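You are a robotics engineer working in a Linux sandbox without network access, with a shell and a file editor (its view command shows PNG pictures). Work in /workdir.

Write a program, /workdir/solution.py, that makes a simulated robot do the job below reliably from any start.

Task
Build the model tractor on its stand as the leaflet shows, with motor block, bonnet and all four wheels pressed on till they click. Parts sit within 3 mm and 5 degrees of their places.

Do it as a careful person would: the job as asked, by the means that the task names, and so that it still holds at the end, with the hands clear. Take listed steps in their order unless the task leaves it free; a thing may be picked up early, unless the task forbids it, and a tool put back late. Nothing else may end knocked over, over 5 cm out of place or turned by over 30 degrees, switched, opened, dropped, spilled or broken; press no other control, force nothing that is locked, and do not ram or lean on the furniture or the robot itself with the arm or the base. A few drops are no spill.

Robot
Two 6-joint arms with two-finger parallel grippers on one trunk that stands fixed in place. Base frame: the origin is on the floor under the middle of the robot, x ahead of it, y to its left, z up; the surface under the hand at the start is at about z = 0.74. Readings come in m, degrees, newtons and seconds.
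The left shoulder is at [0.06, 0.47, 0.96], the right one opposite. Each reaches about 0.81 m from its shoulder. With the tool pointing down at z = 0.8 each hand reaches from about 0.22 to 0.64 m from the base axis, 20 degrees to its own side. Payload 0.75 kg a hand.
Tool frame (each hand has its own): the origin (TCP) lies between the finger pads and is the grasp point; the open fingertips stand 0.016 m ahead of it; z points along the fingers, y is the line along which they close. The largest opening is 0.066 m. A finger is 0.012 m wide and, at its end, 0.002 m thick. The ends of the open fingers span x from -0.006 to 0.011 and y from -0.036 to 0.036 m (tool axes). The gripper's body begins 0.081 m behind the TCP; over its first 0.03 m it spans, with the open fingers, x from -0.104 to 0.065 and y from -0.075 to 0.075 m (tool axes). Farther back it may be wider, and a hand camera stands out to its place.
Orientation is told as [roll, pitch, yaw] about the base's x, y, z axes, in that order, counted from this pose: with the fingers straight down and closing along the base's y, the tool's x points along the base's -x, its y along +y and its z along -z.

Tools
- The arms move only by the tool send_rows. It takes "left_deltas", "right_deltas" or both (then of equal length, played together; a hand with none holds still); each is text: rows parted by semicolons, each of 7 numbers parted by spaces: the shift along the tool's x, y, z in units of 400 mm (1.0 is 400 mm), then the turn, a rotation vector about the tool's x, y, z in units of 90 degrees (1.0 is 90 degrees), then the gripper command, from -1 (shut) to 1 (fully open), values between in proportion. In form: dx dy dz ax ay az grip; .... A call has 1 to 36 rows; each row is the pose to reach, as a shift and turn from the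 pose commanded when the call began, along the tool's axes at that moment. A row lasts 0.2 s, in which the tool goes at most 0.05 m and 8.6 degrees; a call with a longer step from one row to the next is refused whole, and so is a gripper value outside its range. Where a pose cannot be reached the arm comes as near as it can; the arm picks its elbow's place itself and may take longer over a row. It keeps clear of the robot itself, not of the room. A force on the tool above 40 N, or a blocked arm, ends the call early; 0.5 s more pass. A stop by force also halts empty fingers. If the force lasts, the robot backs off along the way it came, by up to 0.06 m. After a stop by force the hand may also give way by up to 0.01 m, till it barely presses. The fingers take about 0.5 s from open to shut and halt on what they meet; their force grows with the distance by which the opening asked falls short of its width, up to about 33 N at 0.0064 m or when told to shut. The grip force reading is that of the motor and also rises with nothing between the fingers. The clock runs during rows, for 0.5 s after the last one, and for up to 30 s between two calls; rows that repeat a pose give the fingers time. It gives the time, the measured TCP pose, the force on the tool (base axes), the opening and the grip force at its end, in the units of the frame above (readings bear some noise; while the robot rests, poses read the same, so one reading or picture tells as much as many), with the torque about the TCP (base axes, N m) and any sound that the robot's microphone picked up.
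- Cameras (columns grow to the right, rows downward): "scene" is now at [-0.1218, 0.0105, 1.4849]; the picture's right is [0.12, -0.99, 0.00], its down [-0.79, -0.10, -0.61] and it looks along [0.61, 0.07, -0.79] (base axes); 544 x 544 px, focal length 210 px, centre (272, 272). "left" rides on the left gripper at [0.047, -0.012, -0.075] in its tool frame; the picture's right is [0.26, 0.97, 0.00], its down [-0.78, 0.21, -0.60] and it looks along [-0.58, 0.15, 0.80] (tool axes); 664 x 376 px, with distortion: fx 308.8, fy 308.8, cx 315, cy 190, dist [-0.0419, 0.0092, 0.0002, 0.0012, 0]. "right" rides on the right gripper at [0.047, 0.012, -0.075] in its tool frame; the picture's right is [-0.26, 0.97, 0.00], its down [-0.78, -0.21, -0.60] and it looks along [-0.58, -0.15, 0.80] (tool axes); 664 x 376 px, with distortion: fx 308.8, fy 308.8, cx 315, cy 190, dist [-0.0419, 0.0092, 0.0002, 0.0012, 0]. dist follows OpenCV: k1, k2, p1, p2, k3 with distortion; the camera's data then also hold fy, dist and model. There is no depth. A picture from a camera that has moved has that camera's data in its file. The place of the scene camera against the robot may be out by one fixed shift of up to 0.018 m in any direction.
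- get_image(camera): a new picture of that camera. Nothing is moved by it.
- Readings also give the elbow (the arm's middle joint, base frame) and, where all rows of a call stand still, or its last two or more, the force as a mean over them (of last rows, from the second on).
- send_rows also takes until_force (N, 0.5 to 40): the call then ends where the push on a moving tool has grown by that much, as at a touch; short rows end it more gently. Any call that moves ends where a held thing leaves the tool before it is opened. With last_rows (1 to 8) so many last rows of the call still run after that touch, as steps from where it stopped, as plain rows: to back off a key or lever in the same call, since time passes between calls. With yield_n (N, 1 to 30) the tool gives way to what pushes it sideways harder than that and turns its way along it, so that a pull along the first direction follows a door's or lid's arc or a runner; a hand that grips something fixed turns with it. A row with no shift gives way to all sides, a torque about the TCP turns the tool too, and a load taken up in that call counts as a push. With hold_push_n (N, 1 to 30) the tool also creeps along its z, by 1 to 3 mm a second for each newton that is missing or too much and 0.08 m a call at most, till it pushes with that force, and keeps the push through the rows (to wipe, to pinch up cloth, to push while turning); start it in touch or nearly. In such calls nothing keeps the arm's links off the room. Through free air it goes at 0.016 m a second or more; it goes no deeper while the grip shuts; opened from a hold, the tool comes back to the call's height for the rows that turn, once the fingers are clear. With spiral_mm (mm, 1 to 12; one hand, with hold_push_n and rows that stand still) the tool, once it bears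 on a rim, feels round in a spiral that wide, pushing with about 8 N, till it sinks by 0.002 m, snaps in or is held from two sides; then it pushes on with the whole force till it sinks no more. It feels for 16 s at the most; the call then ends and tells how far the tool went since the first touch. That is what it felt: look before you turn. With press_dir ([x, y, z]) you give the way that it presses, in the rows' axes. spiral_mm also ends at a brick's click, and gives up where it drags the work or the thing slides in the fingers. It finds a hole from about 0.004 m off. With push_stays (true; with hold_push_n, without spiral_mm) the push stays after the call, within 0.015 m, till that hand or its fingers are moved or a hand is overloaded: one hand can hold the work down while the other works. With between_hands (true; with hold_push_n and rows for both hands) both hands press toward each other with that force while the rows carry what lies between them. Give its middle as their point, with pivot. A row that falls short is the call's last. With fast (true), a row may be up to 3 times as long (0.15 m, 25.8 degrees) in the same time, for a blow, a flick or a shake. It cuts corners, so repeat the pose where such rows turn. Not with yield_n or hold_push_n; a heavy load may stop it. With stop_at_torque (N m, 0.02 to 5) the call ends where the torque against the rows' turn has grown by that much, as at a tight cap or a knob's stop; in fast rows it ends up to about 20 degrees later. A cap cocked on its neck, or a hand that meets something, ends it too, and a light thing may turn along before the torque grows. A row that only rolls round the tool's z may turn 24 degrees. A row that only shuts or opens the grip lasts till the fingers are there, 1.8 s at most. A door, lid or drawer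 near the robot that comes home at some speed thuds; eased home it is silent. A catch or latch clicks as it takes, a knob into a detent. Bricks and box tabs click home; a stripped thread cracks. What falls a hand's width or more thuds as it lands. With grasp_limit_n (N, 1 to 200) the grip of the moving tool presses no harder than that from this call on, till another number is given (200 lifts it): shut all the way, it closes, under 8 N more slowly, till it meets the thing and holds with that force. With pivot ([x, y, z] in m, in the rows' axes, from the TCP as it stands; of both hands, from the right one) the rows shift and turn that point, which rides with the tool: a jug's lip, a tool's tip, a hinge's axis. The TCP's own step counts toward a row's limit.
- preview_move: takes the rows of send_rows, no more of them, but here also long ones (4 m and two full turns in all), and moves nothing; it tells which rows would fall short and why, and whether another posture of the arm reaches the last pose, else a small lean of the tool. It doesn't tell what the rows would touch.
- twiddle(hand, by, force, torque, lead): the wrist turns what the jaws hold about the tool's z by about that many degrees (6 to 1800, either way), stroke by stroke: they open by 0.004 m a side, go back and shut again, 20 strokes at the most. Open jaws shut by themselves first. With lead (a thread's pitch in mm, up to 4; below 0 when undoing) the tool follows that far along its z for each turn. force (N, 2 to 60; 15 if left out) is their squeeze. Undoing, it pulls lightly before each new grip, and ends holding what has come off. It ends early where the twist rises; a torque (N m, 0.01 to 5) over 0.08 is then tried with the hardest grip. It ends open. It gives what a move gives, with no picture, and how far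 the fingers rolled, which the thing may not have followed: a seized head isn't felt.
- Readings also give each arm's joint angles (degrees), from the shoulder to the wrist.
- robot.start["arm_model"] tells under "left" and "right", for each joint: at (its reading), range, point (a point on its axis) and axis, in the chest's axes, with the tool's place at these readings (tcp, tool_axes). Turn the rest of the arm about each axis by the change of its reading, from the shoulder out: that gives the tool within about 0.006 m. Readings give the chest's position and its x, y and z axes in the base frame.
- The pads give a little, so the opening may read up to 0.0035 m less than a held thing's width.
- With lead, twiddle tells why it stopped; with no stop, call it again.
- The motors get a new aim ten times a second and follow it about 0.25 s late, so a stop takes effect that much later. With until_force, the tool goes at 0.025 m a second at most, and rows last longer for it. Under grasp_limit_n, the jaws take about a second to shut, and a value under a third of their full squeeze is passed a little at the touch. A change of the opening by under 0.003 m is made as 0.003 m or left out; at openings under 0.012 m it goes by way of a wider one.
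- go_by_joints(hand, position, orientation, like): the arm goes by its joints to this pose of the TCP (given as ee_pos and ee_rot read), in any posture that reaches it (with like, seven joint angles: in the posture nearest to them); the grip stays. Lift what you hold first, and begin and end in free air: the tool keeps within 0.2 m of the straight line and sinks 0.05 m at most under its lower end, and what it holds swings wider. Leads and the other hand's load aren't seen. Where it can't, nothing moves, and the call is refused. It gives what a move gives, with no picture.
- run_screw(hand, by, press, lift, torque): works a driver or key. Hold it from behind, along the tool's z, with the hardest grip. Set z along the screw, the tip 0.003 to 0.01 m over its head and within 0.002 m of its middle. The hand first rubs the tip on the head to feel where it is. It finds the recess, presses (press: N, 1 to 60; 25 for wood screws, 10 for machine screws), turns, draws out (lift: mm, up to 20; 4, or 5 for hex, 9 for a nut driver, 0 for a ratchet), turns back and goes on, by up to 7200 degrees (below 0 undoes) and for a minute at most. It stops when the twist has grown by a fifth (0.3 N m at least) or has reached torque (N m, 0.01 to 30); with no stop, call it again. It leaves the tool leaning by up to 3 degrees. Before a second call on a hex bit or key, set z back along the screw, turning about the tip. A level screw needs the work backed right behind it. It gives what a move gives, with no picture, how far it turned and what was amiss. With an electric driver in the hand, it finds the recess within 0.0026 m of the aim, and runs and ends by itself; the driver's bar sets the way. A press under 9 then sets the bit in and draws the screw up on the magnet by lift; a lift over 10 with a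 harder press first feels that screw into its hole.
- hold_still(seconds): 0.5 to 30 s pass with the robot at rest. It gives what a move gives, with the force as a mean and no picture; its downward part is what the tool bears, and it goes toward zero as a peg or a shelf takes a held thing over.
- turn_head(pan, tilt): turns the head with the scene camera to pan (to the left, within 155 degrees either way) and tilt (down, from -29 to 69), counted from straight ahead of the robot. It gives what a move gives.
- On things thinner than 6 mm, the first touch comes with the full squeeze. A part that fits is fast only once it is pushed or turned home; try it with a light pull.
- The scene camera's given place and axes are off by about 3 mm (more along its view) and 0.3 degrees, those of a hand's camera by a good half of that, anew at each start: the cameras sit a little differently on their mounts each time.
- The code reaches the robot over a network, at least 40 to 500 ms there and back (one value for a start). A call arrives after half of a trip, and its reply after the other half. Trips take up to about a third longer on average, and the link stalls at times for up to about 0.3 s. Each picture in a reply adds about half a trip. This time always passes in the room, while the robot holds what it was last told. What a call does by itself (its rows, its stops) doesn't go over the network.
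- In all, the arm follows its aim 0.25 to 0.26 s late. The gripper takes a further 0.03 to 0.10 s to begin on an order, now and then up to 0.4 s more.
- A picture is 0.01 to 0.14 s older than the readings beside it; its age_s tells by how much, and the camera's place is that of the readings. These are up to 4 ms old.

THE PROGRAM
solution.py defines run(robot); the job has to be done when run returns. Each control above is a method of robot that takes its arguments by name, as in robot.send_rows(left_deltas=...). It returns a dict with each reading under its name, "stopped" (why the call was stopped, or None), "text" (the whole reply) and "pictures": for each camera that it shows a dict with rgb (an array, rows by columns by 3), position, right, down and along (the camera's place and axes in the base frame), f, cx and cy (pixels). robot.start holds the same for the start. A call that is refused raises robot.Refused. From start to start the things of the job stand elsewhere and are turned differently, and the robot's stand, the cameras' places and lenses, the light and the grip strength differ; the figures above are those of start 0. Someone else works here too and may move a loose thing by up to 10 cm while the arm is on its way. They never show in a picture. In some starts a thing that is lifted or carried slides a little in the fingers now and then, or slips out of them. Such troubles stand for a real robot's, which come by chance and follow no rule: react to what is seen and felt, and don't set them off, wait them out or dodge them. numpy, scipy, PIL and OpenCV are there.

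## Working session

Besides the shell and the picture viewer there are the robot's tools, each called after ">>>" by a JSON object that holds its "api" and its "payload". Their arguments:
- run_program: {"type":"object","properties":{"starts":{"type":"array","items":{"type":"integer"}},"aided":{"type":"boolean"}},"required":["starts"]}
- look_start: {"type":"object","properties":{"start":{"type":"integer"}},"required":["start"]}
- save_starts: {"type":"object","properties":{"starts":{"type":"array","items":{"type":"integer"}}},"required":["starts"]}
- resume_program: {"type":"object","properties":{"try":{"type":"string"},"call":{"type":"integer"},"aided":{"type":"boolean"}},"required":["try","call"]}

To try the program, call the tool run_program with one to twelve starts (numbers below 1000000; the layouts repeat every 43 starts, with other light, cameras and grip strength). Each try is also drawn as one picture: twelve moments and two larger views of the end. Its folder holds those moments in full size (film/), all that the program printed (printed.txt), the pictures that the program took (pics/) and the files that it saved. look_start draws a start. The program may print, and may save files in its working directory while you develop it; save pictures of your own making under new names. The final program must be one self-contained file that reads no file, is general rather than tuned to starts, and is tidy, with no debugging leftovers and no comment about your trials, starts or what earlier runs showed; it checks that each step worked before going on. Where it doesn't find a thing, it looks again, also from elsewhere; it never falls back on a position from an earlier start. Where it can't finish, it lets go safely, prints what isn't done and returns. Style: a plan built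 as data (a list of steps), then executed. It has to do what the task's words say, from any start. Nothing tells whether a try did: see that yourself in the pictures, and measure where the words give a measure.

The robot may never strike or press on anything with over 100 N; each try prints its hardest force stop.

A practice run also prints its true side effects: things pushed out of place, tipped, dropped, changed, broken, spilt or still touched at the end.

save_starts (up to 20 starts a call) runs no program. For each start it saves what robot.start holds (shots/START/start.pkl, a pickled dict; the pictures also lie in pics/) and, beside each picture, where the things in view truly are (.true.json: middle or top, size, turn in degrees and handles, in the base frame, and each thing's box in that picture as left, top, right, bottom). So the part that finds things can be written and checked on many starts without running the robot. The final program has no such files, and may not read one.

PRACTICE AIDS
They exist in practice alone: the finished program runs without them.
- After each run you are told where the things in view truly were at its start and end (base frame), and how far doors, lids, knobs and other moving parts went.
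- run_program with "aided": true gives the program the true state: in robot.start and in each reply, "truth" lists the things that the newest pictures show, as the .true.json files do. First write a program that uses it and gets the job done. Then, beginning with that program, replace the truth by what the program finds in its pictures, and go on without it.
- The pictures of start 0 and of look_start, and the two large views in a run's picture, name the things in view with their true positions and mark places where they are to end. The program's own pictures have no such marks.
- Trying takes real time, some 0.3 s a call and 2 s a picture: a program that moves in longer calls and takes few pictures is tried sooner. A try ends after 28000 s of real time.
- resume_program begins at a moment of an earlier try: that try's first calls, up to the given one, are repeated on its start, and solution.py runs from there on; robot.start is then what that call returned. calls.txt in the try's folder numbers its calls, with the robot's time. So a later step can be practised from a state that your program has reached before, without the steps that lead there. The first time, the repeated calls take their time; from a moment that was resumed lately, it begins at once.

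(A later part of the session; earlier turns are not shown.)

```bash
cd /workdir; cat src/i_skills.py src/j_handle.py
```

```text
# ---------------------------------------------------------------- looking and moving

WIDE_SEARCH = (14, 10, 8, 5, 3, 2, 2)


class Trouble(Exception):
    """A step cannot be done as things stand."""


class Bench:
    """The robot at the table: what it knows of the things, and how it looks at them and moves among them."""

    def __init__(self, robot, kinds):
        self.rig = Rig(robot)
        self.belief, self.arms = self.rig.belief, self.rig.arms
        self.chassis = Thing(self.belief, CHASSIS)
        self.parts = [Thing(self.belief, kind) for kind in kinds]
        self.ground, self.floor, self.far = Ground(), np.full(CELLS.shape[:2], TABLE + 100), 640.0
        self.cradles = {kind: [] for kind in kinds}

    @property
    def things(self):
        """All that is known to stand somewhere; fitted parts count as part of the chassis."""
        return [thing for thing in (self.chassis, *self.parts) if thing.found and thing.place is None]

    def load(self, arm):
        return next((thing for thing in self.things if thing.parent is arm), None)

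    def space(self, without, hand=None, far=0.0):
        clouds = [apply(thing.pose, thing.model.shell) for thing in self.things if thing is not without]
        if hand:
            clouds.append(apply(hand.pose, hand_cloud(round(hand.gap, -1))))
        return Space(clouds, self.floor, max(far, self.far))

    def check_load(self, arm):
        """Notices when the hand has lost its load, which is then taken to lie below it."""
        load = self.load(arm)
        if load and arm.gap < load.held_gap - 7:
            below = load.kind.standing(pose(load.pose[:3, :3]), *load.middle[:2], BOARD)
            load.restart(None, below, spread(20, 20), below)
            raise Trouble(f'the {load.kind.name} slipped out of the fingers')

    def drive(self, arm, orders, pace):
        """Commands joint angles. True if the motion was stopped."""
        stopped = self.rig.command(arm, orders, pace)
        self.check_load(arm)
        return stopped

    def move(self, arm, path, pace):
        return self.drive(arm, arm.orders_for([arm.angles(tool) for tool in path]), pace)

    def creep(self, arm, goal):
        """A short leg through free air. The next one counts from where the hand has truly come to rest."""
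        if not self.move(arm, [goal], 6.0) and apart(arm.pose, goal)[0] < 6:
            arm.anchor()

    def lean_on(self, arm, force, point, steps=()):
        """Pushes with this force at a point in the tool, and meanwhile takes these steps across it."""
        order = arm.orders_for([arm.joints])[-1] + arm.sag(force, point)
        laps = [order + arm.sway(step, point, unit(force)) + arm.sag(0.2 * step, point) for step in steps]
        self.drive(arm, [order, *laps, order], 5.0)

    def feel_round(self, arm, way, point):
        """Lets the robot feel round for a hole. It is told to press aslant, so that the soft arm pushes along the way."""
        press = unit(arm.point_motion(point)[0] @ arm.sag(way, point))
        self.rig.play({arm: [arm.aim] * 10}, hold_push_n=4, spiral_mm=4, press_dir=(press @ arm.aim[:3, :3]).tolist())
        arm.lose_aim()
        self.check_load(arm)
        self.rig.resync(arm)

    def route(self, arm, goal):
        load = self.load(arm)
        bodies = [(hand_model(round(max(arm.gap, arm.opening))), np.eye(4))] + ([(load.model, load.local)] if load else [])
        return self.space(load, self.rig.other(arm), max(arm.pose[0, 3], goal[0, 3]) + 40).route(arm, goal, bodies)

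    def travel(self, arm, goal):
        self.rig.resync(arm)
        path, shortfall = self.route(arm, goal)
        if path is None:
            raise Trouble('there is no free way for the hand')
        arm.trim = np.zeros(6)
        pace = 10.0 if shortfall > 3 else 28.0 if self.load(arm) else 42.0
        if self.drive(arm, arm.orders_for(path), pace) or apart(arm.pose, goal)[0] > 22:
            arm.lose_aim()
            raise Trouble('the hand was held up on its way')
        arm.anchor()

    def back_off(self, arm):
        """Draws a hand that is close to something back along its fingers."""
        behind = arm.pose @ shift(z=-30)
        if self.space(self.load(arm)).room(hand_model(round(arm.gap)), arm.pose) < 10 and arm.reaches(behind):
            self.move(arm, [behind], 6.0)

    def park(self, arm):
        home = shift(300, arm.side * 360, 1020) @ pointing(-arm.side * 20)
        if apart(arm.pose, home)[0] > 40:
            self.travel(arm, home)

    def viewpoint(self, arm, point, distance, azimuth=0.0, lean=0.0, roll=0.0):
        """A free tool pose, as near as may be to the one asked for, that shows the point between the fingertips."""
        eye = arm.camera.local[:3, 3]
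        sight = unit(np.array([0, 0, 15.0]) - eye)
        space = self.space(self.load(arm), self.rig.other(arm), point[0] + 20)
        options = itertools.product(range(-36, 49, 12), (1, 0.75, 0.5, 0), (0, 30, 70, 120))
        for more_lean, share, farther in sorted(options, key=lambda o: abs(o[0]) + (1 - o[1]) * 35 + o[2] * 0.4):
            turned = pointing(bearing(arm, point) + azimuth * share, lean + more_lean, roll * share)
            tool = shift(*point) @ turned @ shift(*-(eye + sight * (distance + farther)))
            if arm.spare(tool) > 4 and space.room(hand_model(WIDEST), tool) > 12:
                return tool
        raise Trouble('there is no place to look from')

    def look(self, arm, point, distance, **direction):
        viewpoint = self.viewpoint(arm, np.array(point, float), distance, **direction)
        if arm.opening < WIDEST:
            self.rig.grip(arm, WIDEST)
        self.travel(arm, viewpoint)
        return self.rig.picture(arm)

    def measure(self, arm, picture, thing, jumps=(), spans=(8, 5, 3, 2, 2), least=0.25, others=(), start=None):
        """Fits the thing to the picture and, if enough of its edges are found, takes that in.
        jumps: other poses that it may have gone to unnoticed; one is believed if it fits clearly better."""
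        expected, covariance, _ = self.belief.relation(arm.camera, thing)
        view = inverse(arm.camera.pose)
        others = [(other.model, view @ other.pose) for other in others]
        fit = fit_edges(picture, thing.model, expected, covariance, spans, start, others)
        if len(jumps):
            loose = thing.own(spread(4, 8), thing.level)
            rivals = [fit_edges(picture, thing.model, view @ jump, covariance + loose, spans, None, others) for jump in jumps]
            rival = max(rivals, key=lambda rival: rival.support * min(rival.edges, 0.8 * fit.edges + 10))
            if rival.support > max(1.12 * fit.support + 0.02, least):
                thing.loosen(spread(4, 8), thing.level)
                fit = fit_edges(picture, thing.model, expected, covariance + loose, (3, 2), rival.in_camera, others)
        if fit.support < least:
            return False
        self.belief.absorb(arm.camera, thing, fit)
        picture.pose = arm.camera.pose
        return True

    def check_fingers(self, arm, picture):
        """Learns from the fingers' outline how the camera sits on the hand."""
        picture.blocked[:] = np.inf
        expected, covariance, _ = self.belief.relation(arm.camera, arm)
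        fit = fit_edges(picture, finger_model(round(arm.gap, 1)), expected, covariance, (14, 10, 6, 3, 2))
        fit.information = fit.information * 0.3
        self.belief.absorb(arm.camera, arm, fit)
        self.rig.develop(arm, picture)

    def level_chassis(self, where, mm, degrees):
        """Starts afresh from the knowledge that the stand is flat on the table, near this pose."""
        where = shift(*where[:2, 3], TABLE) @ turn(Z, heading(where))
        self.chassis.restart(None, where, spread((mm, mm, 0.4), (0.05, 0.05, degrees)), where)

    def seek_chassis(self, arm, picture):
        """Finds the chassis on its blue plate in a picture, however it is turned."""
        chassis, grid = self.chassis, picture.grid(4)
        blue = likeness(picture.tones(cv2.blur(picture.rgb, (5, 5))[grid[..., 1], grid[..., 0]]), COLOUR_NAMES.index('blue'))
        points = picture.ground(grid[(blue > 0.3) & picture.shows(grid)].tolist() + [[0, 0]])
        points = points[(points[:, 0] > 220) & (points[:, 0] < 680) & (abs(points[:, 1]) < 200)]
        if len(points) < 60:
            return False
        centre = chassis.pose[:3, 3] if chassis.found else np.median(points, axis=0)
        yaws = heading(chassis.pose) + np.arange(-32, 33, 8) if chassis.found else range(0, 360, 8)
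        view = inverse(picture.pose)
        window = Window(picture, apply(view, centre + Z * 44), 190, 4.0)
        guesses = sorted((window.match(chassis.model, view @ shift(*centre) @ turn(Z, yaw)) for yaw in yaws),
                         key=lambda guess: -guess[0])
        fits = [fit_edges(picture, chassis.model, guess, spread(12, 5), (14, 12, *WIDE_SEARCH[1:])) for _, guess in guesses[:5]]
        best = max(fits, key=lambda fit: fit.support)
        if not chassis.found:
            self.level_chassis(picture.pose @ best.in_camera, 40, 10)
        seen = best.edges > 200 and self.measure(arm, picture, chassis, (), (4, 3, 2, 2), 0.3, start=best.in_camera)
        chassis.found |= seen
        return seen

    def calibrate(self, arm):
        """Finds the chassis and, by seeing it from several sides, the arm's own errors."""
        self.park(self.rig.other(arm))
        for point in ((450, 0), (380, 0), (520, 0), (450, 60), (450, -60)):
            picture = self.look(arm, self.chassis.middle if self.chassis.found else (*point, 770), 290, azimuth=arm.side * 20)
            self.check_fingers(arm, picture)
            if self.seek_chassis(arm, picture):
                break
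        else:
            raise Trouble('the chassis is not to be seen')
        for azimuth, lean, roll in ((0, 0, 0), (0, 10, 50), (0, 10, -50), (arm.side * 40, 25, 0), (0, 20, -arm.side * 100)):
            picture = self.look(arm, self.chassis.middle, 200, azimuth=azimuth, lean=lean, roll=roll)
            if not self.measure(arm, picture, self.chassis, spans=WIDE_SEARCH, least=0.35):
                self.seek_chassis(arm, picture)

    def refind_chassis(self, arms, park=True):
        """Measures the chassis anew after it may have been shifted."""
        self.level_chassis(self.chassis.pose, 40, 10)
        for arm in arms:
            if park:
                self.park(self.rig.other(arm))
            views = ({}, {'lean': 15, 'roll': 50}, {'lean': 15, 'roll': -50})
            if not any(self.seek_chassis(arm, self.look(arm, self.chassis.middle, 220, **view)) for view in views):
                raise Trouble('the chassis is not to be seen')

    def overview(self):
        """Pictures of both sides of the table."""
        pictures = []
        for arm in self.arms[::-1]:
            self.park(self.rig.other(arm))
            for x, y in ((370, 90), (470, 170), (610, 160), (600, 340), (460, 370), (310, 400), (300, 230)):
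                pictures.append(self.look(arm, (x, arm.side * y, BOARD), 270).without([self.chassis]))
        return pictures

    def survey(self, pictures):
        """Notes where these pictures show the parts that are still to be fitted."""
        pictures = [picture.without([]) for picture in pictures]
        loose = sorted((part for part in self.parts if part.place is None), key=lambda part: EASIEST_FIRST.index(part.kind))
        for part in loose:
            part.found = False
        for part in loose:
            for sighting in self.sightings(part, pictures)[:1]:
                self.assume(part, sighting)
                for picture in pictures:
                    picture.block(part.model, part.pose)

    def sightings(self, part, pictures, near=None):
        """Where these pictures may show a part, the likeliest first. Places where it was sought in vain count less."""
        def worth(sighting):
            return sighting.clarity * 0.5 ** part.misses_near(sighting.pose)

        sightings = []
        for point in candidates(pictures, part.kind, self.ground.front, 12):
            search = Search(pictures, part.kind, point)
            if search.pictures and (near is None or np.linalg.norm((point - near)[:2]) < 170):
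                sightings = sorted(sightings + [search.refined(search.guesses(2))], key=worth, reverse=True)
                if sightings[0].support > 0.36 * part.kind.contrast and worth(sightings[0]) > 650:
                    break
        return [sighting for sighting in sightings if sighting.support > 0.17 * part.kind.contrast]

    def assume(self, part, sighting):
        part.found = True
        part.restart(None, sighting.pose, spread(4, 6), sighting.pose)

    def nearer_arm(self, point):
        return min(self.arms, key=lambda arm: np.linalg.norm(arm.shoulder - point))

    def close_search(self, arm, part, views):
        others = [thing for thing in self.things if thing is not part]
        pictures = [self.look(arm, part.middle, 135 + part.model.reach, **view).without(others) for view in views]
        search = Search(pictures, part.kind, part.middle)
        return search if len(search.pictures) == len(views) else None, pictures[-1]

    @staticmethod
    def socket_views(arm, part, poses):
        """The two directions from which the sockets of a part on its side would show, whichever way round it lies."""
        for where in poses:
            if abs(where[2, 2]) < 0.5:
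                sights = wrap(heading(swing(X, where[:3, 2])) - bearing(arm, part.middle) + np.array([0, 180])).clip(-165, 165)
                return [{'azimuth': azimuth, 'lean': 15 * np.cos(np.radians(azimuth - sight)), 'roll': azimuth - sight}
                        for azimuth, sight in zip(sights.clip(-70, 70), sights)]
        return []

    def inspect(self, part):
        """Makes sure from close pictures how a part lies. False if it is not where it was last seen."""
        arm = self.nearer_arm(part.middle)
        self.park(self.rig.other(arm))
        side = arm.side * (-1) ** part.failures
        views = self.socket_views(arm, part, [part.pose] * (part.kind in WHEELS))
        search, picture = self.close_search(arm, part, views or [{'azimuth': 40 * side, 'lean': 18}, {'azimuth': -25 * side, 'lean': 3}])
        ways = search.right_way_round(search.refined([Sighting(0, part.pose), *search.guesses(5)])) if search else []
        if not ways or ways[0].clarity * 0.7 ** part.misses_near(ways[0].pose) < 380 * 0.8 ** part.failures:
            part.misses.append(part.middle)
            return False
        ways = [way for way in ways if way.score > (0.7 if part.failures else 0.85) * ways[0].score]
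        if len(ways) > 1:
            views = self.socket_views(arm, part, [way.pose for way in ways])
            search, picture = self.close_search(arm, part, views or [{'lean': 5, 'roll': side * 125} for side in SIDES])
            if search:
                again = [search.polished(way.pose) for way in ways]
                ways = ranked(replace(new, score=old.score + new.score) for old, new in zip(ways, again))
        best = ways[0].pose
        if len(ways) > 1 and part.failures % 2 and part.kind.alike(best, part.pose, 30):
            best = ways[1].pose
        part.restart(arm.camera, inverse(arm.camera.pose) @ best, spread(1.2, 1.5), best @ shift(*part.model.middle))
        part.hand_to(None)
        self.measure(arm, picture, part, spans=(3, 2, 2), least=0.2 * part.kind.contrast)
        self.settle(part)
        return True

    def settle(self, thing):
        """Takes in that a thing's lowest point touches the table or a board."""
        foot = min(thing.model.extremes, key=lambda point: apply(thing.pose, point)[2])
        at, up = apply(thing.pose, foot), thing.pose[2, :3]
        levels = {min(BOARD, self.floor[cell_of(at + step * 9)]) for step in (X, -X, Y, -Y)}
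        miss = min((level - at[2] for level in levels), key=abs)
        if abs(miss) < 6:
            self.belief.constrain(None, thing, [np.r_[up, np.cross(foot, up)]], [miss], [0.8])

    def confirm(self, part, sightings):
        """Looks closely at the likeliest sightings till one proves to be the part."""
        for sighting in sightings[:3]:
            self.assume(part, sighting)
            if self.inspect(part):
                return True
        part.found = False
        return False

    def locate(self, part):
        """Finds a part where it was last, else round about, else anywhere on the table."""
        if part.found:
            point, arm = np.r_[part.middle[:2], BOARD], self.nearer_arm(part.middle)
            if self.inspect(part):
                return
            part.found = False
            pictures = [self.look(arm, point + step, 270).without(self.things) for step in circle(70, 4)]
            if self.confirm(part, self.sightings(part, pictures, point)):
                return
        pictures = self.overview()
        self.survey(pictures)
        others = [thing for thing in self.things if thing is not part]
        if not any(self.confirm(part, self.sightings(part, [picture.without(things) for picture in pictures]))
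                   for things in (others, [])):
            raise Trouble(f'the {part.kind.name} is not to be seen')


# ---------------------------------------------------------------- handling the parts


class Handler(Bench):
    """Picks parts up, sets them down, and turns them over on the table where it must."""

    def pick(self, part, hold):
        arm, name = hold.arm, part.kind.name
        grasp, squared = inverse(part.pose) @ hold.tool, inverse(part.pose) @ hold.where @ hold.grasp.tool
        self.park(self.rig.other(arm))
        space = self.space(part, far=part.middle[0] + 30)
        arm.opening = max((min(WIDEST, hold.grasp.width + more) for more in (20, 14, 8)),
                          key=lambda gap: min(4, space.room(hand_model(gap), hold.tool)))
        self.travel(arm, hold.tool @ shift(z=-32))
        picture = self.rig.picture(arm)
        part.loosen(spread((1, 1, 0.2), (0.3, 0.3, 1)), part.level)
        nudges = [moved(part.pose, step) for step in (0 * X, *circle(5, 6))]
        if not self.measure(arm, picture, part, nudges, least=0.2 * part.kind.contrast,
                            others=[self.chassis] * (part is not self.chassis)):
            raise Trouble(f'the {name} is no longer where it was')
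        goal, part.taken_by = part.pose @ grasp, hold.grasp
        for back in (23, 15):
            self.creep(arm, goal @ shift(z=-back))
        self.move(arm, [goal], 5.0)
        if (inverse(goal) @ arm.pose)[2, 3] < -3:
            arm.anchor()
            self.move(arm, [goal], 5.0)
        if (inverse(goal) @ arm.pose)[2, 3] < -5:
            self.move(arm, [goal @ shift(z=-36)], 10.0)
            raise Trouble(f'the fingers did not get round the {name}')
        self.rig.grip(arm, 0)
        if not -6 < arm.gap - hold.grasp.width < 4:
            self.let_go(arm, part)
            raise Trouble(f'the fingers did not close on the {name} as they should')
        self.take_over(arm, part, squared)

    def take_over(self, arm, part, grasp):
        """The fingers have centred the part and squared it with their pads."""
        part.source, part.held_gap = part.pose, arm.gap
        if part.on_edge and part.middle[2] < BOARD + part.model.extremes.max() + 3 and not self.cradle_under(part):
            self.cradles[part.kind].append(part.pose)
        part.hand_to(arm)
        part.loosen(spread((0.6, 4, 0.6), (8, 2, 5)), arm.pose @ shift(*FINGERTIP))
        contact = grasp @ shift(*FINGERTIP)
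        misses = -untwist(shift(*-FINGERTIP) @ part.local @ contact)
        self.belief.constrain(arm, part, adjoint(inverse(contact))[[1, 3, 5]], misses[[1, 3, 5]], (0.5, 0.04, 0.025))

    def cradle_under(self, part):
        return any(np.linalg.norm(apply(cradle, part.model.middle) - part.middle) < 15 for cradle in self.cradles[part.kind])

    def watch_load(self, arm, picture):
        """Sees how the part sits in the fingers now, even if it has slid."""
        part, tips = self.load(arm), arm.pose @ shift(*FINGERTIP)
        part.loosen(spread((0.4, 0.1, 0.4), (0.3, 1.5, 0.3)), tips)
        slides = [tips @ shift(x, 0, z) @ turn(Y, degrees) @ inverse(tips) @ part.pose
                  for x, z, degrees in ((0, 0, 0), (4, 0, 0), (-4, 0, 0), (0, 5, 0), (0, 0, 14), (0, 0, -14))]
        return self.measure(arm, picture, part, slides, least=0.18, others=[self.chassis])

    def let_go(self, arm, part):
        """Opens as far as there is room, and draws the fingers back."""
        if part.parent is arm:
            part.hand_to(None)
        space, tool = self.space(part, far=part.middle[0] + 30), arm.pose
        self.rig.grip(arm, max((min(WIDEST, round(arm.gap) + more) for more in (16, 11, 7, 5)),
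                               key=lambda gap: min(1.5, space.room(hand_model(gap), tool))))
        self.move(arm, [tool @ shift(z=-32)], 8.0)

    def put(self, part, where):
        """Sets a held part down at this pose."""
        arm = part.parent
        self.park(self.rig.other(arm))
        self.travel(arm, moved(where @ inverse(part.local), Z * 25))
        self.watch_load(arm, self.rig.picture(arm))
        goal = where @ inverse(part.local)
        for height in (15, 7):
            self.creep(arm, moved(goal, Z * height))
        self.move(arm, [moved(goal, -Z * 2.5)], 3.0)
        if part.on_edge and arm.pose[2, 3] > goal[2, 3] + 1.5:
            self.feel_round(arm, -Z, apply(inverse(arm.pose), part.middle - Z * part.model.extremes.max()))
            self.move(arm, [arm.pose], 4.0)
        self.let_go(arm, part)
        part.loosen(spread(1.5, 3), part.level)

    def stops_for(self, part):
        """Poses in which the part would rest safely: in an empty cradle, or on plain ground well away from everything."""
        clear = np.ones(CELLS.shape[:2], np.uint8)
        clear[cell_of(self.space(part).points)] = 0
        level, clear = self.ground.level_room(), cv2.distanceTransform(clear, cv2.DIST_L2, 5) * CELL
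        for cradle in self.cradles[part.kind]:
            if clear[cell_of(apply(cradle, part.model.middle))] > 15:
                yield from ((cradle @ way_round, 25) for way_round in (np.eye(4), shift(z=2 * part.model.middle[2]) @ turn(X, 180)))
        worth = np.minimum(level - 0.8 * part.model.reach, 15) + np.minimum(clear - part.model.reach, 45)
        worth[(level < 0.8 * part.model.reach + 4) | (clear < part.model.reach + 12) | (abs(CELLS[..., 1]) > 400)
              | (abs(CELLS[..., 0] - self.ground.front - 200) > 145)] = 0
        for _ in range(12):
            cell = np.unravel_index(worth.argmax(), worth.shape)
            if worth[cell] <= 0:
                break
            for lying, tipping in part.kind.rests:
                for turned in part.kind.unlike([turn(Z, yaw) @ lying for yaw in range(0, 360, 20)] if tipping > 8.5 else [], 7):
                    yield part.kind.standing(turned, *CELLS[cell], self.floor[cell]), 250 / tipping + (60 - worth[cell]) / 3
            worth[np.linalg.norm(CELLS - CELLS[cell], axis=2) < 80] = 0

    def planner(self, part, goal):
        return Planner(self.arms, part.kind, goal, lambda: self.stops_for(part), self.space(part, far=part.middle[0] + 30),
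                       part.shunned)

    def set_aside(self, part, planner):
        """Puts a held part where it can best be taken again."""
        stop = planner.stop(part.parent, part.grasp)
        self.put(part, stop.where if stop.arm else part.source)

    def fetch(self, part, place):
        """Gets the part into a hand so that it can be put on its place, and gives that hold."""
        for _ in range(6):
            on_pegs = part.parent is self.chassis
            if on_pegs:
                part.hand_to(None)
            else:
                self.locate(part)
            planner = self.planner(part, self.chassis.pose @ place)
            hold = planner.pick(part.pose)
            if hold.arm is None:
                raise Trouble(f'there is no way to take the {part.kind.name}')
            self.pick(part, hold)
            self.move(hold.arm, [moved(hold.arm.pose, 30 * (part.pose[:3, 2] if on_pegs else Z))], 8.0)
            self.watch_load(hold.arm, self.rig.picture(hold.arm))
            last = planner.to_goal(hold.arm, part.grasp, LEEWAY)
            if last.arm:
                return last
            self.set_aside(part, planner)
        raise Trouble(f'the {part.kind.name} could not be brought into a usable grip')
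```

```bash
cd /workdir; cat src/e_arms.py src/f_kit.py
```

```text
# ---------------------------------------------------------------- the arms


def about(axis, radians):
    c, s = np.cos(radians), np.sin(radians)
    return np.array([[[1, 0, 0], [0, c, -s], [0, s, c]], [[c, 0, s], [0, 1, 0], [-s, 0, c]],
                     [[c, -s, 0], [s, c, 0], [0, 0, 1]]][axis])


class Linkage:
    """An arm's geometry: waist, shoulder, elbow and a wrist of three joints. Angles are in radians."""
    JOINTS = ((2, -1), (1, 1), (1, 1), (0, -1), (1, 1), (0, -1))
    DRIVEN = [0, 1, 3, 4, 5, 6]
    MARGINS = np.radians([3, 2.5, 4, 8, 8, 8])
    FLANGE = np.array([-Z, Y, X]).T
    BULK = Model(hand(40)[-4:]).corners

    def __init__(self, model, chest):
        points = apply(chest, np.array(model['point']) * 1000)
        tool = chest @ squared_up(model['tool_axes'], np.array(model['tcp']) * 1000)
        self.base = shift(*points[1])
        self.upper, self.fore, self.hand = np.linalg.norm(np.diff([*points[[1, 3, 5]], tool[:3, 3]], axis=0), axis=1)
        room = np.radians(np.array(model['range']) - np.array(model['at'])[:, None])[self.DRIVEN]
        axes = np.array(model['axis'])[self.DRIVEN] @ chest[:3, :3].T
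        room *= np.sign((self.motion(self.angles(tool))[1][3:].T * axes).sum(1))[:, None]
        self.lowest, self.highest = np.sort(self.angles(tool)[:, None] + room).T

    @property
    def shoulder(self):
        return self.base[:3, 3]

    def tool(self, angles):
        return self.motion(angles)[0]

    def motion(self, angles):
        """The tool's pose, and how it shifts and turns in the base frame with each joint."""
        rotation, place, axes, pivots = self.base[:3, :3], self.shoulder, [], []
        for (axis, sign), value, length in zip(self.JOINTS, angles, (0, self.upper, self.fore, 0, 0, self.hand)):
            axes.append(rotation[:, axis] * sign)
            pivots.append(place)
            rotation = rotation @ about(axis, sign * value)
            place = place + rotation[:, 0] * length
        return pose(rotation @ self.FLANGE, place), np.c_[np.cross(axes, place - pivots), axes].T

    def wrist(self, tool):
        return (tool[..., :3, 3] - self.hand * tool[..., :3, 2] - self.shoulder) @ self.base[:3, :3]

    def angles(self, tool):
        """The joint angles for one pose or for an array of poses."""
        x, y, z = np.moveaxis(self.wrist(tool), -1, 0)
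        a, b = self.upper, self.fore
        bend = np.arccos(np.clip((x * x + y * y + z * z - a * a - b * b) / (2 * a * b), -1, 1))
        waist = np.arctan2(y, x)
        pitch = bend - np.arctan2(z, np.hypot(x, y)) - np.arctan2(b * np.sin(bend), a + b * np.cos(bend))
        cw, sw, cp, sp = np.cos(waist), np.sin(waist), np.cos(pitch), np.sin(pitch)
        forearm = np.stack([cw * cp, sw * cp, -sp, -sw, cw, 0 * cw, cw * sp, sw * sp, cp], -1).reshape(*x.shape, 3, 3)
        n = forearm @ self.base[:3, :3].T @ tool[..., :3, :3] @ self.FLANGE.T
        return np.stack([-waist, pitch - bend, bend, -np.arctan2(n[..., 1, 0], -n[..., 2, 0]),
                         np.arccos(np.clip(n[..., 0, 0], -1, 1)), -np.arctan2(n[..., 0, 1], n[..., 0, 2])], -1)

    def spare(self, tool):
        """How far poses lie inside the arm's reach: in mm of stretch or from its platform, or in half degrees of a joint."""
        angles, stretch = self.angles(tool), np.linalg.norm(self.wrist(tool), axis=-1)
        joints = (np.minimum(angles - self.lowest, self.highest - angles) - self.MARGINS).min(-1)
        joints = np.minimum(joints, angles[..., 4] - 0.2)
        x, z = (tool[..., row, :3] @ self.BULK.T + tool[..., row, 3:] for row in (0, 2))
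        platform = np.maximum(x - 190, z - 900).min(-1)
        return np.min([stretch - 200, self.upper + self.fore - 9 - stretch, np.degrees(joints) * 2, platform], axis=0)

    def reaches(self, tool):
        return self.spare(tool) > 0


# ---------------------------------------------------------------- what the robot believes


class Belief:
    """A Kalman filter over the arms' errors, the cameras' mounts and the poses of the things."""
    SIZE = 180

    def __init__(self):
        self.members = []
        self.covariance = np.zeros((self.SIZE, self.SIZE))

    def enrol(self, member, covariance):
        first = self.members[-1].slot.stop if self.members else 0
        member.belief, member.slot = self, slice(first, first + len(covariance))
        self.members.append(member)
        self.covariance[member.slot, member.slot] = covariance

    def rewrite(self, slot, rows, noise):
        """Makes one member's error a linear function of all errors, plus fresh noise."""
        change = np.eye(self.SIZE)
        change[slot] = rows
        self.covariance = change @ self.covariance @ change.T
        self.covariance[slot, slot] += noise

    def relation(self, viewer, frame):
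        """The pose of frame in viewer, its covariance and how it depends on all errors."""
        viewer_pose, viewer_rows = viewer.linearised() if viewer else (np.eye(4), np.zeros((6, self.SIZE)))
        frame_pose, frame_rows = frame.linearised()
        relative = inverse(viewer_pose) @ frame_pose
        rows = frame_rows - adjoint(inverse(relative)) @ viewer_rows
        return relative, rows @ self.covariance @ rows.T + spread(0.05, 0.03), rows

    def absorb(self, viewer, frame, fit):
        """Takes in a fit that was made against the relation of these two."""
        expected, prior, rows = self.relation(viewer, frame)
        gain = self.covariance @ rows.T @ np.linalg.inv(prior)
        posterior = np.linalg.inv(np.linalg.inv(prior) + fit.information)
        self.covariance = self.covariance - gain @ (prior - posterior) @ gain.T
        self.covariance = (self.covariance + self.covariance.T) / 2
        corrections = gain @ untwist(inverse(expected) @ fit.in_camera)
        for member in self.members:
            member.correct(corrections[member.slot])

    def constrain(self, viewer, frame, jacobian, misses, spreads):
        """Takes in that some measures of the frame's pose in viewer should grow by misses."""
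        expected, prior, _ = self.relation(viewer, frame)
        weighted = np.transpose(jacobian) / np.square(spreads)
        step = np.linalg.solve(np.linalg.inv(prior) + weighted @ jacobian, weighted @ misses)
        self.absorb(viewer, frame, Fit(expected @ twist(step), weighted @ jacobian, 1.0, 0))


class Frame:
    """An estimated pose that rides on a parent (an arm or another frame) or stands on the table."""

    def __init__(self, belief, parent, local, covariance):
        self.parent, self.local = parent, local
        belief.enrol(self, covariance)

    @property
    def pose(self):
        return self.parent.pose @ self.local if self.parent else self.local

    def linearised(self):
        rows = np.zeros((6, Belief.SIZE))
        if self.parent:
            rows = adjoint(inverse(self.local)) @ self.parent.linearised()[1]
        rows[:, self.slot] += np.eye(6)
        return self.pose, rows

    def correct(self, step):
        self.local = self.local @ twist(step)

    def own(self, covariance, axes):
        """A covariance that is given in other axes, in the frame's own."""
        carry = adjoint(inverse(self.pose) @ axes)
        return carry @ covariance @ carry.T

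    def loosen(self, covariance, axes):
        self.belief.covariance[self.slot, self.slot] += self.own(covariance, axes)

    def restart(self, parent, local, covariance, axes):
        self.parent, self.local = parent, local
        self.belief.rewrite(self.slot, 0, self.own(covariance, axes))

    def hand_to(self, parent):
        """The frame stays where it is and rides on another parent from now on."""
        where, rows = self.linearised()
        self.parent, self.local = parent, inverse(parent.pose) @ where if parent else where
        if parent:
            rows = rows - adjoint(inverse(self.local)) @ parent.linearised()[1]
        self.belief.rewrite(self.slot, rows, 0)


# ---------------------------------------------------------------- the robot

WIDEST = 66.0


def read_tool(readings, name):
    rotation = Rotation.from_euler('xyz', readings[name + '_ee_rot'], degrees=True).as_matrix()
    return pose(rotation @ np.diag([-1.0, 1, -1]), np.array(readings[name + '_ee_pos']) * 1000)


@lru_cache(maxsize=None)
def finger_model(gap):
    return Model(fingers(gap))


@lru_cache(maxsize=None)
def hand_model(gap):
    return Model(hand(gap))


@lru_cache(maxsize=None)
def hand_cloud(gap):
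    """Points round a hand, with a margin."""
    return np.vstack([hand_model(gap).shell[first::8] + 7 * way for first, way in enumerate((X, -X, Y, -Y, Z, -Z))])


class Arm(Linkage):
    """One arm as it truly stands: its base is a little off, and its joint angles are the read ones plus a fixed
    offset and a wobble that changes with posture. Readings and commands count in the nominal linkage."""
    OFFSET = np.radians([1.0, 1.0, 1.0, 3.5, 3.5, 3.5])
    WOBBLE = np.radians([0.04, 0.08, 0.1, 0.18, 0.18, 0.18])
    BASE = np.r_[4.0, 2.5, 1.5, np.radians([0.3, 0.5, 0.1])]
    STIFFNESS = np.array([70.0, 260, 240, 50, 70, 9.5]) * 1000
    # By how much each joint trails its command: alone, and for each mm of the lever by which the hand weighs on it.
    DROOP = np.radians([[0, 0.23, -0.07, 0, 0, 0], [0, 0.0028, 0.00135, 0.007, 0.002, 0]])
    FRICTION = np.radians([[0.07, 0.09, 0.22, 0.13, 0.18, 0.16], [0, 0.0015, 0.0007, 0, 0, 0]])

    def __init__(self, name, start, belief):
        geometry = start['arm_model'][name], squared_up(start['chest axes'], np.array(start['chest position']) * 1000)
        super().__init__(*geometry)
        self.nominal, self.name, self.side = Linkage(*geometry), name, np.sign(self.shoulder[1])
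        self.aim, self.aim_exact = read_tool(start, name), False
        self.read, self.gap = self.nominal.angles(self.aim), start[name + '_finger_gap'] * 1000
        self.errors, self.sense, self.trim = np.zeros((2, 6)), np.zeros(6), np.zeros(6)
        self.opening, self.cast = WIDEST, np.array([1.03, 1.0, 0.96])
        belief.enrol(self, np.diag(np.r_[self.OFFSET, self.WOBBLE, self.BASE] ** 2))
        self.mount = inverse(self.aim) @ Picture(start['pictures'][name]).read_pose
        self.camera = Frame(belief, self, self.mount, spread(1.7, 0.18))

    @property
    def joints(self):
        return self.read + self.errors.sum(0)

    @property
    def pose(self):
        return self.tool(self.joints)

    def linearised(self):
        tool, jacobian = self.motion(self.joints)
        rows = np.zeros((6, Belief.SIZE))
        rows[:, self.slot] = np.c_[np.tile(np.kron(np.eye(2), tool[:3, :3].T) @ jacobian, 2), adjoint(inverse(tool) @ self.base)]
        return tool, rows

    def correct(self, step):
        self.errors += step[:12].reshape(2, 6)
        self.base = self.base @ twist(step[12:])

    def update(self, tool):
        """Takes in a new reading of the tool's pose."""
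        read = self.nominal.angles(tool)
        kept = np.exp(-abs(read - self.read).sum())
        wobble = slice(self.slot.start + 6, self.slot.start + 12)
        self.belief.rewrite(wobble, np.eye(Belief.SIZE)[wobble] * kept, np.diag(self.WOBBLE ** 2) * (1 - kept ** 2))
        self.errors[1] *= kept
        self.read = read

    def lag(self, joints):
        """How far the joints trail their commands in this posture, given the sense in which each last turned."""
        tool, jacobian = self.motion(joints)
        lever = jacobian[2] + np.cross(jacobian[3:].T, -120 * tool[:3, 2])[:, 2]
        return self.DROOP[0] + self.DROOP[1] * lever + self.sense * (self.FRICTION[0] + self.FRICTION[1] * abs(lever))

    def orders_for(self, path):
        """The joint angles to command for a path. A first order takes up the slack of joints that turn round."""
        orders = []
        for before, joints in zip([self.joints] + path, path):
            turning, lag = np.clip((joints - before) / 0.008, -1, 1), self.lag(before)
            self.sense = self.sense + abs(turning) * (np.sign(turning) - self.sense)
            slack = self.lag(before) - lag
            if not orders and abs(slack).max() > 0.005:
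                orders.append(self.read + lag + self.trim + 0.8 * slack)
            orders.append(joints - self.errors.sum(0) + self.lag(joints) + self.trim)
        return orders

    def anchor(self):
        """Takes the present command as the one that holds the arm, free of contact, where it is."""
        self.trim = self.nominal.angles(self.aim) - self.read - self.lag(self.joints)

    def point_motion(self, point):
        """How a point in the tool shifts, and how the tool turns, with each joint."""
        tool, jacobian = self.motion(self.joints)
        return jacobian[:3] + np.cross(jacobian[3:].T, tool[:3, :3] @ point).T, jacobian[3:]

    def sag(self, force, point):
        """How far the soft joints must be commanded beyond their place to push with this force at a point in the tool."""
        return self.point_motion(point)[0].T @ force / self.STIFFNESS

    def sway(self, step, point, way):
        """Steps of waist and wrist, which stick least, that shift a point in the tool across the way."""
        shifts, turns = self.point_motion(point)
        across = np.eye(3) - np.outer(way, way)
        system = np.vstack([across @ shifts, 0.3 * way @ shifts, 25 * turns, np.diag([10.0, 500, 500, 4, 4, 4])])
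        return np.linalg.lstsq(system, np.r_[across @ step, np.zeros(10)], rcond=None)[0]

    def lose_aim(self, trailing=True):
        self.aim, self.aim_exact = self.nominal.tool(self.read + trailing * self.lag(self.joints)), False

    def rows(self, aims):
        steps = [untwist(inverse(self.aim) @ aim) / ([400] * 3 + [np.pi / 2] * 3) for aim in aims]
        return '; '.join(' '.join(f'{value:.6f}' for value in (*step, self.opening / WIDEST * 2 - 1)) for step in steps)

    def aims_through(self, orders, pace):
        """Commanded poses, one a row, along a path in joint space; pace is the longest step in mm.
        A quick motion waits a row at each corner, so as not to cut it."""
        aims, before = [], self.nominal.angles(self.aim)
        for order in orders:
            samples = [self.nominal.tool(joints) for joints in np.linspace(before, order, 5)]
            mm, degrees = 4 * np.max([apart(a, b) for a, b in zip(samples, samples[1:])], axis=0)
            count = max(1, int(np.ceil(max(mm / pace, degrees / 7.5, abs(order - before).max() / 0.2))))
            aims += [self.nominal.tool(joints) for joints in np.linspace(before, order, count + 1)[1:]]
            aims += aims[-1:] * int(mm / count > 14)
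            before = order
        return aims


class Rig:
    """The robot's controls, with the book-keeping that they need."""

    def __init__(self, robot):
        self.robot, self.belief, self.clicks = robot, Belief(), 0
        self.arms = self.left, self.right = [Arm(name, robot.start, self.belief) for name in ('left', 'right')]

    def other(self, arm):
        return self.right if arm is self.left else self.left

    def note(self, reply):
        """Takes in a reply. True if the motion fell short. A stop of either arm changes what both are commanded."""
        for arm in self.arms:
            arm.update(read_tool(reply, arm.name))
            arm.gap = reply[arm.name + '_finger_gap'] * 1000
            if 'now the measured one' in reply['text']:
                arm.lose_aim(trailing=False)
            elif f'{arm.name} hand out of reach' in reply['text']:
                arm.lose_aim()
        self.clicks += reply['text'].count('snap') + reply['text'].count('click')
        return bool(reply['stopped']) or 'out of reach' in reply['text']

    def play(self, plan, **manner):
        """Sends one arm or both through commanded poses, one a row. True if the motion fell short."""
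        for first in range(0, max(map(len, plan.values())), 36):
            pieces = {arm: aims[first:first + 36] for arm, aims in plan.items()}
            reply = self.robot.send_rows(**{arm.name + '_deltas': arm.rows(piece) for arm, piece in pieces.items()}, **manner)
            for arm, piece in pieces.items():
                arm.aim = piece[-1]
            if self.note(reply):
                return True
        return False

    def command(self, arm, orders, pace):
        aims = arm.aims_through(orders, pace)
        return self.play({arm: aims + aims[-1:]})

    def command_together(self, orders, rows=5):
        """Takes both arms, in step with each other, a short way to their joint angles."""
        ways = {arm: np.linspace(arm.nominal.angles(arm.aim), order, rows + 1)[1:] for arm, order in orders.items()}
        return self.play({arm: [arm.nominal.tool(joints) for joints in (*way, way[-1])] for arm, way in ways.items()})

    def grip(self, arm, opening):
        arm.opening = min(opening, WIDEST)
        self.play({arm: [arm.aim]})

    def resync(self, arm):
        """At first and after a stop the commanded pose is known only roughly; an absolute move in free air makes it exact."""
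        if not arm.aim_exact:
            angles = Rotation.from_matrix(arm.aim[:3, :3] @ np.diag([-1.0, 1, -1])).as_euler('xyz', degrees=True)
            with suppress(self.robot.Refused):
                reply = self.robot.go_by_joints(hand=arm.name, position=list(arm.aim[:3, 3] / 1000), orientation=list(angles))
                arm.aim_exact = not self.note(reply)

    def picture(self, arm):
        picture = Picture(self.robot.get_image(camera=arm.name)['pictures'][arm.name])
        arm.update(picture.read_pose @ inverse(arm.mount))
        return self.develop(arm, picture)

    def develop(self, arm, picture):
        """Gives a picture its pose, the fingers' place in it and the table's white."""
        picture.pose = arm.camera.pose
        picture.block(finger_model(round(arm.gap, 1)), arm.pose)
        picture.block(hand_model(round(self.other(arm).gap)), self.other(arm).pose)
        grid = picture.grid(6).reshape(-1, 2)
        x, y, _ = picture.ground(grid).T
        column, row = grid[picture.shows(grid) & (x > 260) & (x < 660) & (abs(y) < 480)].T
        if len(row) > 50:
            rgb = cv2.blur(picture.rgb, (3, 3))[row, column]
            red = rgb[:, 0] / arm.cast[0]
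            picture.white = (arm.cast * np.percentile(red[red > 0.5 * np.percentile(red, 93)], 60)).astype(np.float32)
            bright, red_over_green, green_over_blue = picture.tones(rgb).T
            table = rgb[(bright > -0.25) & (abs(red_over_green) < 0.08) & (abs(green_over_blue) < 0.1) & (rgb.max(1) < 250)]
            if len(table) > 100:
                arm.cast += (np.median(table / table[:, 1:2], axis=0) - arm.cast) * len(table) / (len(table) + 1000)
        picture.restore_red()
        return picture


# ---------------------------------------------------------------- the parts and how they can be held


FINGERTIP = np.array([3.0, 0, 16.4])
PAD = FINGERTIP - list(itertools.product((-3, 0, 3), [0], range(3, 13)))


@dataclass
class Grip:
    """Two faces of a part that the fingers can take, and how much is to be said against them.
    A grip that is not fit for building serves only to turn the part over. step: the degrees between its directions."""
    middle: tuple
    axis: np.ndarray
    width: float
    cost: float = 0.0
    builds: bool = True
    step: int = 15


@dataclass(eq=False)
class Grasp:
    """A grip from one direction: tool is the tool's pose in the part's axes."""
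    tool: np.ndarray
    width: float
    cost: float
    builds: bool


@dataclass(eq=False)
class Kind:
    """turns: how many turns about its z leave the part looking the same. travel: how far it goes onto its pegs.
    contrast: how well its edges show against a board. showing: the height at which it stands out most from above."""
    name: str
    model: Model
    grips: list
    turns: int = 1
    travel: float = 8.0
    clicks: bool = False
    contrast: float = 1.0
    showing: float = 8.0

    @cached_property
    def likenesses(self):
        return np.array([turn(Z, 360 * count / self.turns) for count in range(self.turns)])

    @cached_property
    def grasps(self):
        grasps, shell = [], self.model.shell
        directions = [(grip, degrees) for grip in self.grips for degrees in range(0, 360, grip.step)]
        for (grip, degrees), side, (depth, shallow) in itertools.product(directions, SIDES, ((5.0, 0), (0.0, 5), (-5.0, 15))):
            middle, axis, width = grip.middle, grip.axis, grip.width
            along = apply(turn(axis, degrees), X if axis is Z else Z)
            tool = pose(np.array([np.cross(side * axis, along), side * axis, along]).T, middle) @ shift(*Z * depth - FINGERTIP)
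            if max(self.model.distance(apply(tool, PAD + Y * pad * width / 2)).min() for pad in SIDES) > 2.3:
                continue
            body, closed, opened = apply(inverse(tool), shell), hand_model(width), hand_model(min(WIDEST, width + 8))
            if all(closed.distance(body + X * aside).min() > -1.2 for aside in (2, -2)) and all(
                    opened.distance(body + Z * back).min() > 1.5 for back in (10, 22)):
                grasps.append(Grasp(tool, width, grip.cost + shallow, grip.builds))
        return grasps

    @cached_property
    def tools(self):
        return np.array([grasp.tool for grasp in self.grasps])

    @lru_cache(maxsize=None)
    def clearances(self, up):
        """For each likeness and grasp, how far the hand stays above the table when the part lies this way up."""
        ups = np.einsum('i,lij,gjk->lgk', up, self.likenesses[:, :3, :3], self.tools[:, :3])
        lowest = [(ups[:, index, :3] @ hand_model(min(WIDEST, grasp.width + 8)).extremes.T).min(1)
                  for index, grasp in enumerate(self.grasps)]
        return np.where(ups[..., 2] < -0.3, np.transpose(lowest) + ups[..., 3] - (self.model.extremes @ up).min(), -np.inf)

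    @cached_property
    def sockets(self):
        return [middle for solid, middle in zip(self.model.solids, self.model.middles) if middle[2] < 0 and solid.colour == 'black']

    @cached_property
    def centre_of_mass(self):
        axes = [np.linspace(low, high, 25) for low, high in zip(self.model.extremes.min(0), self.model.extremes.max(0))]
        grid = np.array(np.meshgrid(*axes)).reshape(3, -1).T
        return grid[self.model.distance(grid) < 0].mean(0)

    @cached_property
    def rests(self):
        """The turns in which the part can lie on a table, each with the angle by which it may be tipped."""
        ways = unit(np.array([[np.cos(t), np.sin(t)] for t in np.radians(np.arange(0, 360, 5))]))
        rests = []
        for down in np.vstack([np.eye(3), -np.eye(3), self.model.hull.equations[:, :3]]):
            lying = swing(down, -Z)
            points = apply(lying, self.model.extremes - self.centre_of_mass)
            rise = points[:, 2] - points[:, 2].min()
            margin = (points[rise < 0.4, :2] @ ways.T).max(0).min()
            rests.append((lying, np.degrees(np.arctan2(margin, -points[:, 2].min()))))
        distinct = []
        for lying, tipping in sorted(rests, key=lambda rest: -rest[1] - 3 * (abs(rest[0][2, :3]).max() > 0.9999)):
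            if tipping > 4.5 and all(angle(lying[2, :3], (known @ like)[2, :3]) > 25
                                   for known, _ in distinct for like in self.likenesses):
                distinct.append((lying, tipping))
        return distinct

    @cached_property
    def flips(self):
        """The turns about its middle after which the part fills much the same space and may be mistaken for itself."""
        body = self.model.shell[::5]
        turns = [shift(*self.centre_of_mass) @ pose(turned) @ shift(*-self.centre_of_mass)
                 for turned in Rotation.create_group('O').as_matrix()]
        return self.unlike([flip for flip in turns if np.mean(self.model.distance(apply(flip, body)) > 3) < 0.25], 10)

    def alike(self, where, others, degrees):
        """Whether the part at this pose is turned much as at another one, or at one of several."""
        traces = np.einsum('aij,bij->ab', (where @ self.likenesses)[:, :3, :3], np.reshape(others, (-1, 4, 4))[:, :3, :3])
        return traces.max(initial=-1) >= 1 + 2 * np.cos(np.radians(degrees))

    def unlike(self, poses, degrees):
        """Leaves out each pose that is turned like an earlier one."""
        kept = []
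        for where in poses:
            if not self.alike(where, kept, degrees):
                kept.append(where)
        return kept

    def standing(self, turned, x, y, floor):
        """The pose with that turn in which the part's middle is over x, y and it touches the floor."""
        middle = apply(turned, self.model.middle)
        return shift(x - middle[0], y - middle[1], floor - apply(turned, self.model.extremes)[:, 2].min()) @ turned


ROUND = 24

CHASSIS = Kind('chassis', Model(chassis()), [Grip((-19, 0, 72), Y, 30), Grip((14, 0, 60), Y, 26)])
MOTOR = Kind('motor block', Model(motor()), [Grip((2, 0, 15), Y, 27), Grip((0, 0, 14), X, 58, 15, False),
                                             Grip((0, 0, 15), Z, 30, 0, False)], clicks=True)
GRILLE = Kind('grille', Model(grille()), [Grip((-6.5, 0, 22), Y, 30), Grip((-4, 0, 12), Y, 30, 5), Grip((-3, 0, 27), Y, 30, 20),
                                          Grip((0, 0, 15), X, 16, 0, False), Grip((0, 0, 15), Z, 30, 0, False)],
              contrast=0.7, showing=26.0)
DASH = Kind('dash', Model(dash()), [Grip((0, 0, 19), Y, 30), Grip((0, 0, 18), X, 20, 3)])
BONNET = Kind('bonnet', Model(bonnet()), [Grip((-5, 0, 7), Y, 33), Grip((0, 0, 7), Z, 14, 0, False)], clicks=True)
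REAR_WHEEL = Kind('rear wheel', Model(rear_wheel()), [Grip((29, 0, 10.5), Z, 21)], ROUND, 16.5, True)
FRONT_WHEEL = Kind('front wheel', Model(front_wheel()), [Grip((0, 0, 6.5), Y, 48), Grip((14, 0, 6.5), Z, 13, 10)], ROUND, 9.6, True)
BALLAST = Kind('ballast', Model(ballast()), [Grip((0, 0, 11), Y, 34), Grip((4, 0, 11), Y, 34, 6), Grip((0, 0, 11), X, 18),
                                             Grip((0, 0, 9), Z, 18, 0, False)], 2)
SEAT = Kind('seat', Model(seat()), [Grip((-2, 0, 16), Y, 30), Grip((0, 0, 14), X, 27, 20)])
MUDGUARD = Kind('mudguard', Model(mudguard()), [Grip((0, -0.5, 10), X, 28, step=5), Grip((0, 16, 26), X, 56, 90),
                                                Grip((0, 16, 30), Y, 18, 70)])
ROLL_BAR = Kind('roll bar', Model(roll_bar()), [Grip((0, 0, 58), Y, 49, 15), Grip((0, 0, 29), Y, 38, 5), Grip((0, 0, 6), Y, 38),
                                                Grip((0, 0, 6), X, 10)], 2)
STEERING_WHEEL = Kind('steering wheel', Model(steering_wheel()), [Grip((0, 0, 15), Y, 33)], ROUND)
AIR_CLEANER = Kind('air cleaner', Model(air_cleaner()), [Grip((0, 0, 17), Y, 16)], ROUND)
EXHAUST = Kind('exhaust', Model(exhaust()), [Grip((0, 0, 20), Y, 12)], ROUND, showing=22.0)
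WHEELS, PRESSED_AT_ONCE = (REAR_WHEEL, FRONT_WHEEL), (MOTOR, BONNET)
EASIEST_FIRST = [REAR_WHEEL, FRONT_WHEEL, BONNET, MUDGUARD, DASH, BALLAST, AIR_CLEANER, SEAT, MOTOR, ROLL_BAR, STEERING_WHEEL,
                 GRILLE, EXHAUST]


class Thing(Frame):
    """The chassis or one part. place: where on the chassis it has been fitted. caught: whether it has clicked.
    source: where it was picked up. shunned: the grasps with which it could not be fitted.
    misses: the points where it was sought in vain."""

    def __init__(self, belief, kind):
        super().__init__(belief, None, np.eye(4), spread(1, 1))
        self.kind, self.model, self.found, self.caught = kind, kind.model, False, False
        self.place = self.source = self.taken_by = None
        self.held_gap, self.failures, self.shunned, self.misses = 0.0, 0, [], []

    def misses_near(self, where):
        return sum(np.linalg.norm((apply(where, self.model.middle) - miss)[:2]) < 25 for miss in self.misses)

    @property
    def middle(self):
        return apply(self.pose, self.model.middle)

    @property
    def on_edge(self):
        return self.kind in WHEELS and abs(self.pose[2, 2]) < 0.2

    @property
    def grasp(self):
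        """How the hand holds the thing at present."""
        return replace(self.taken_by, tool=inverse(self.local))

    @property
    def level(self):
        """The base's axes at the thing's middle."""
        return shift(*self.middle)
```

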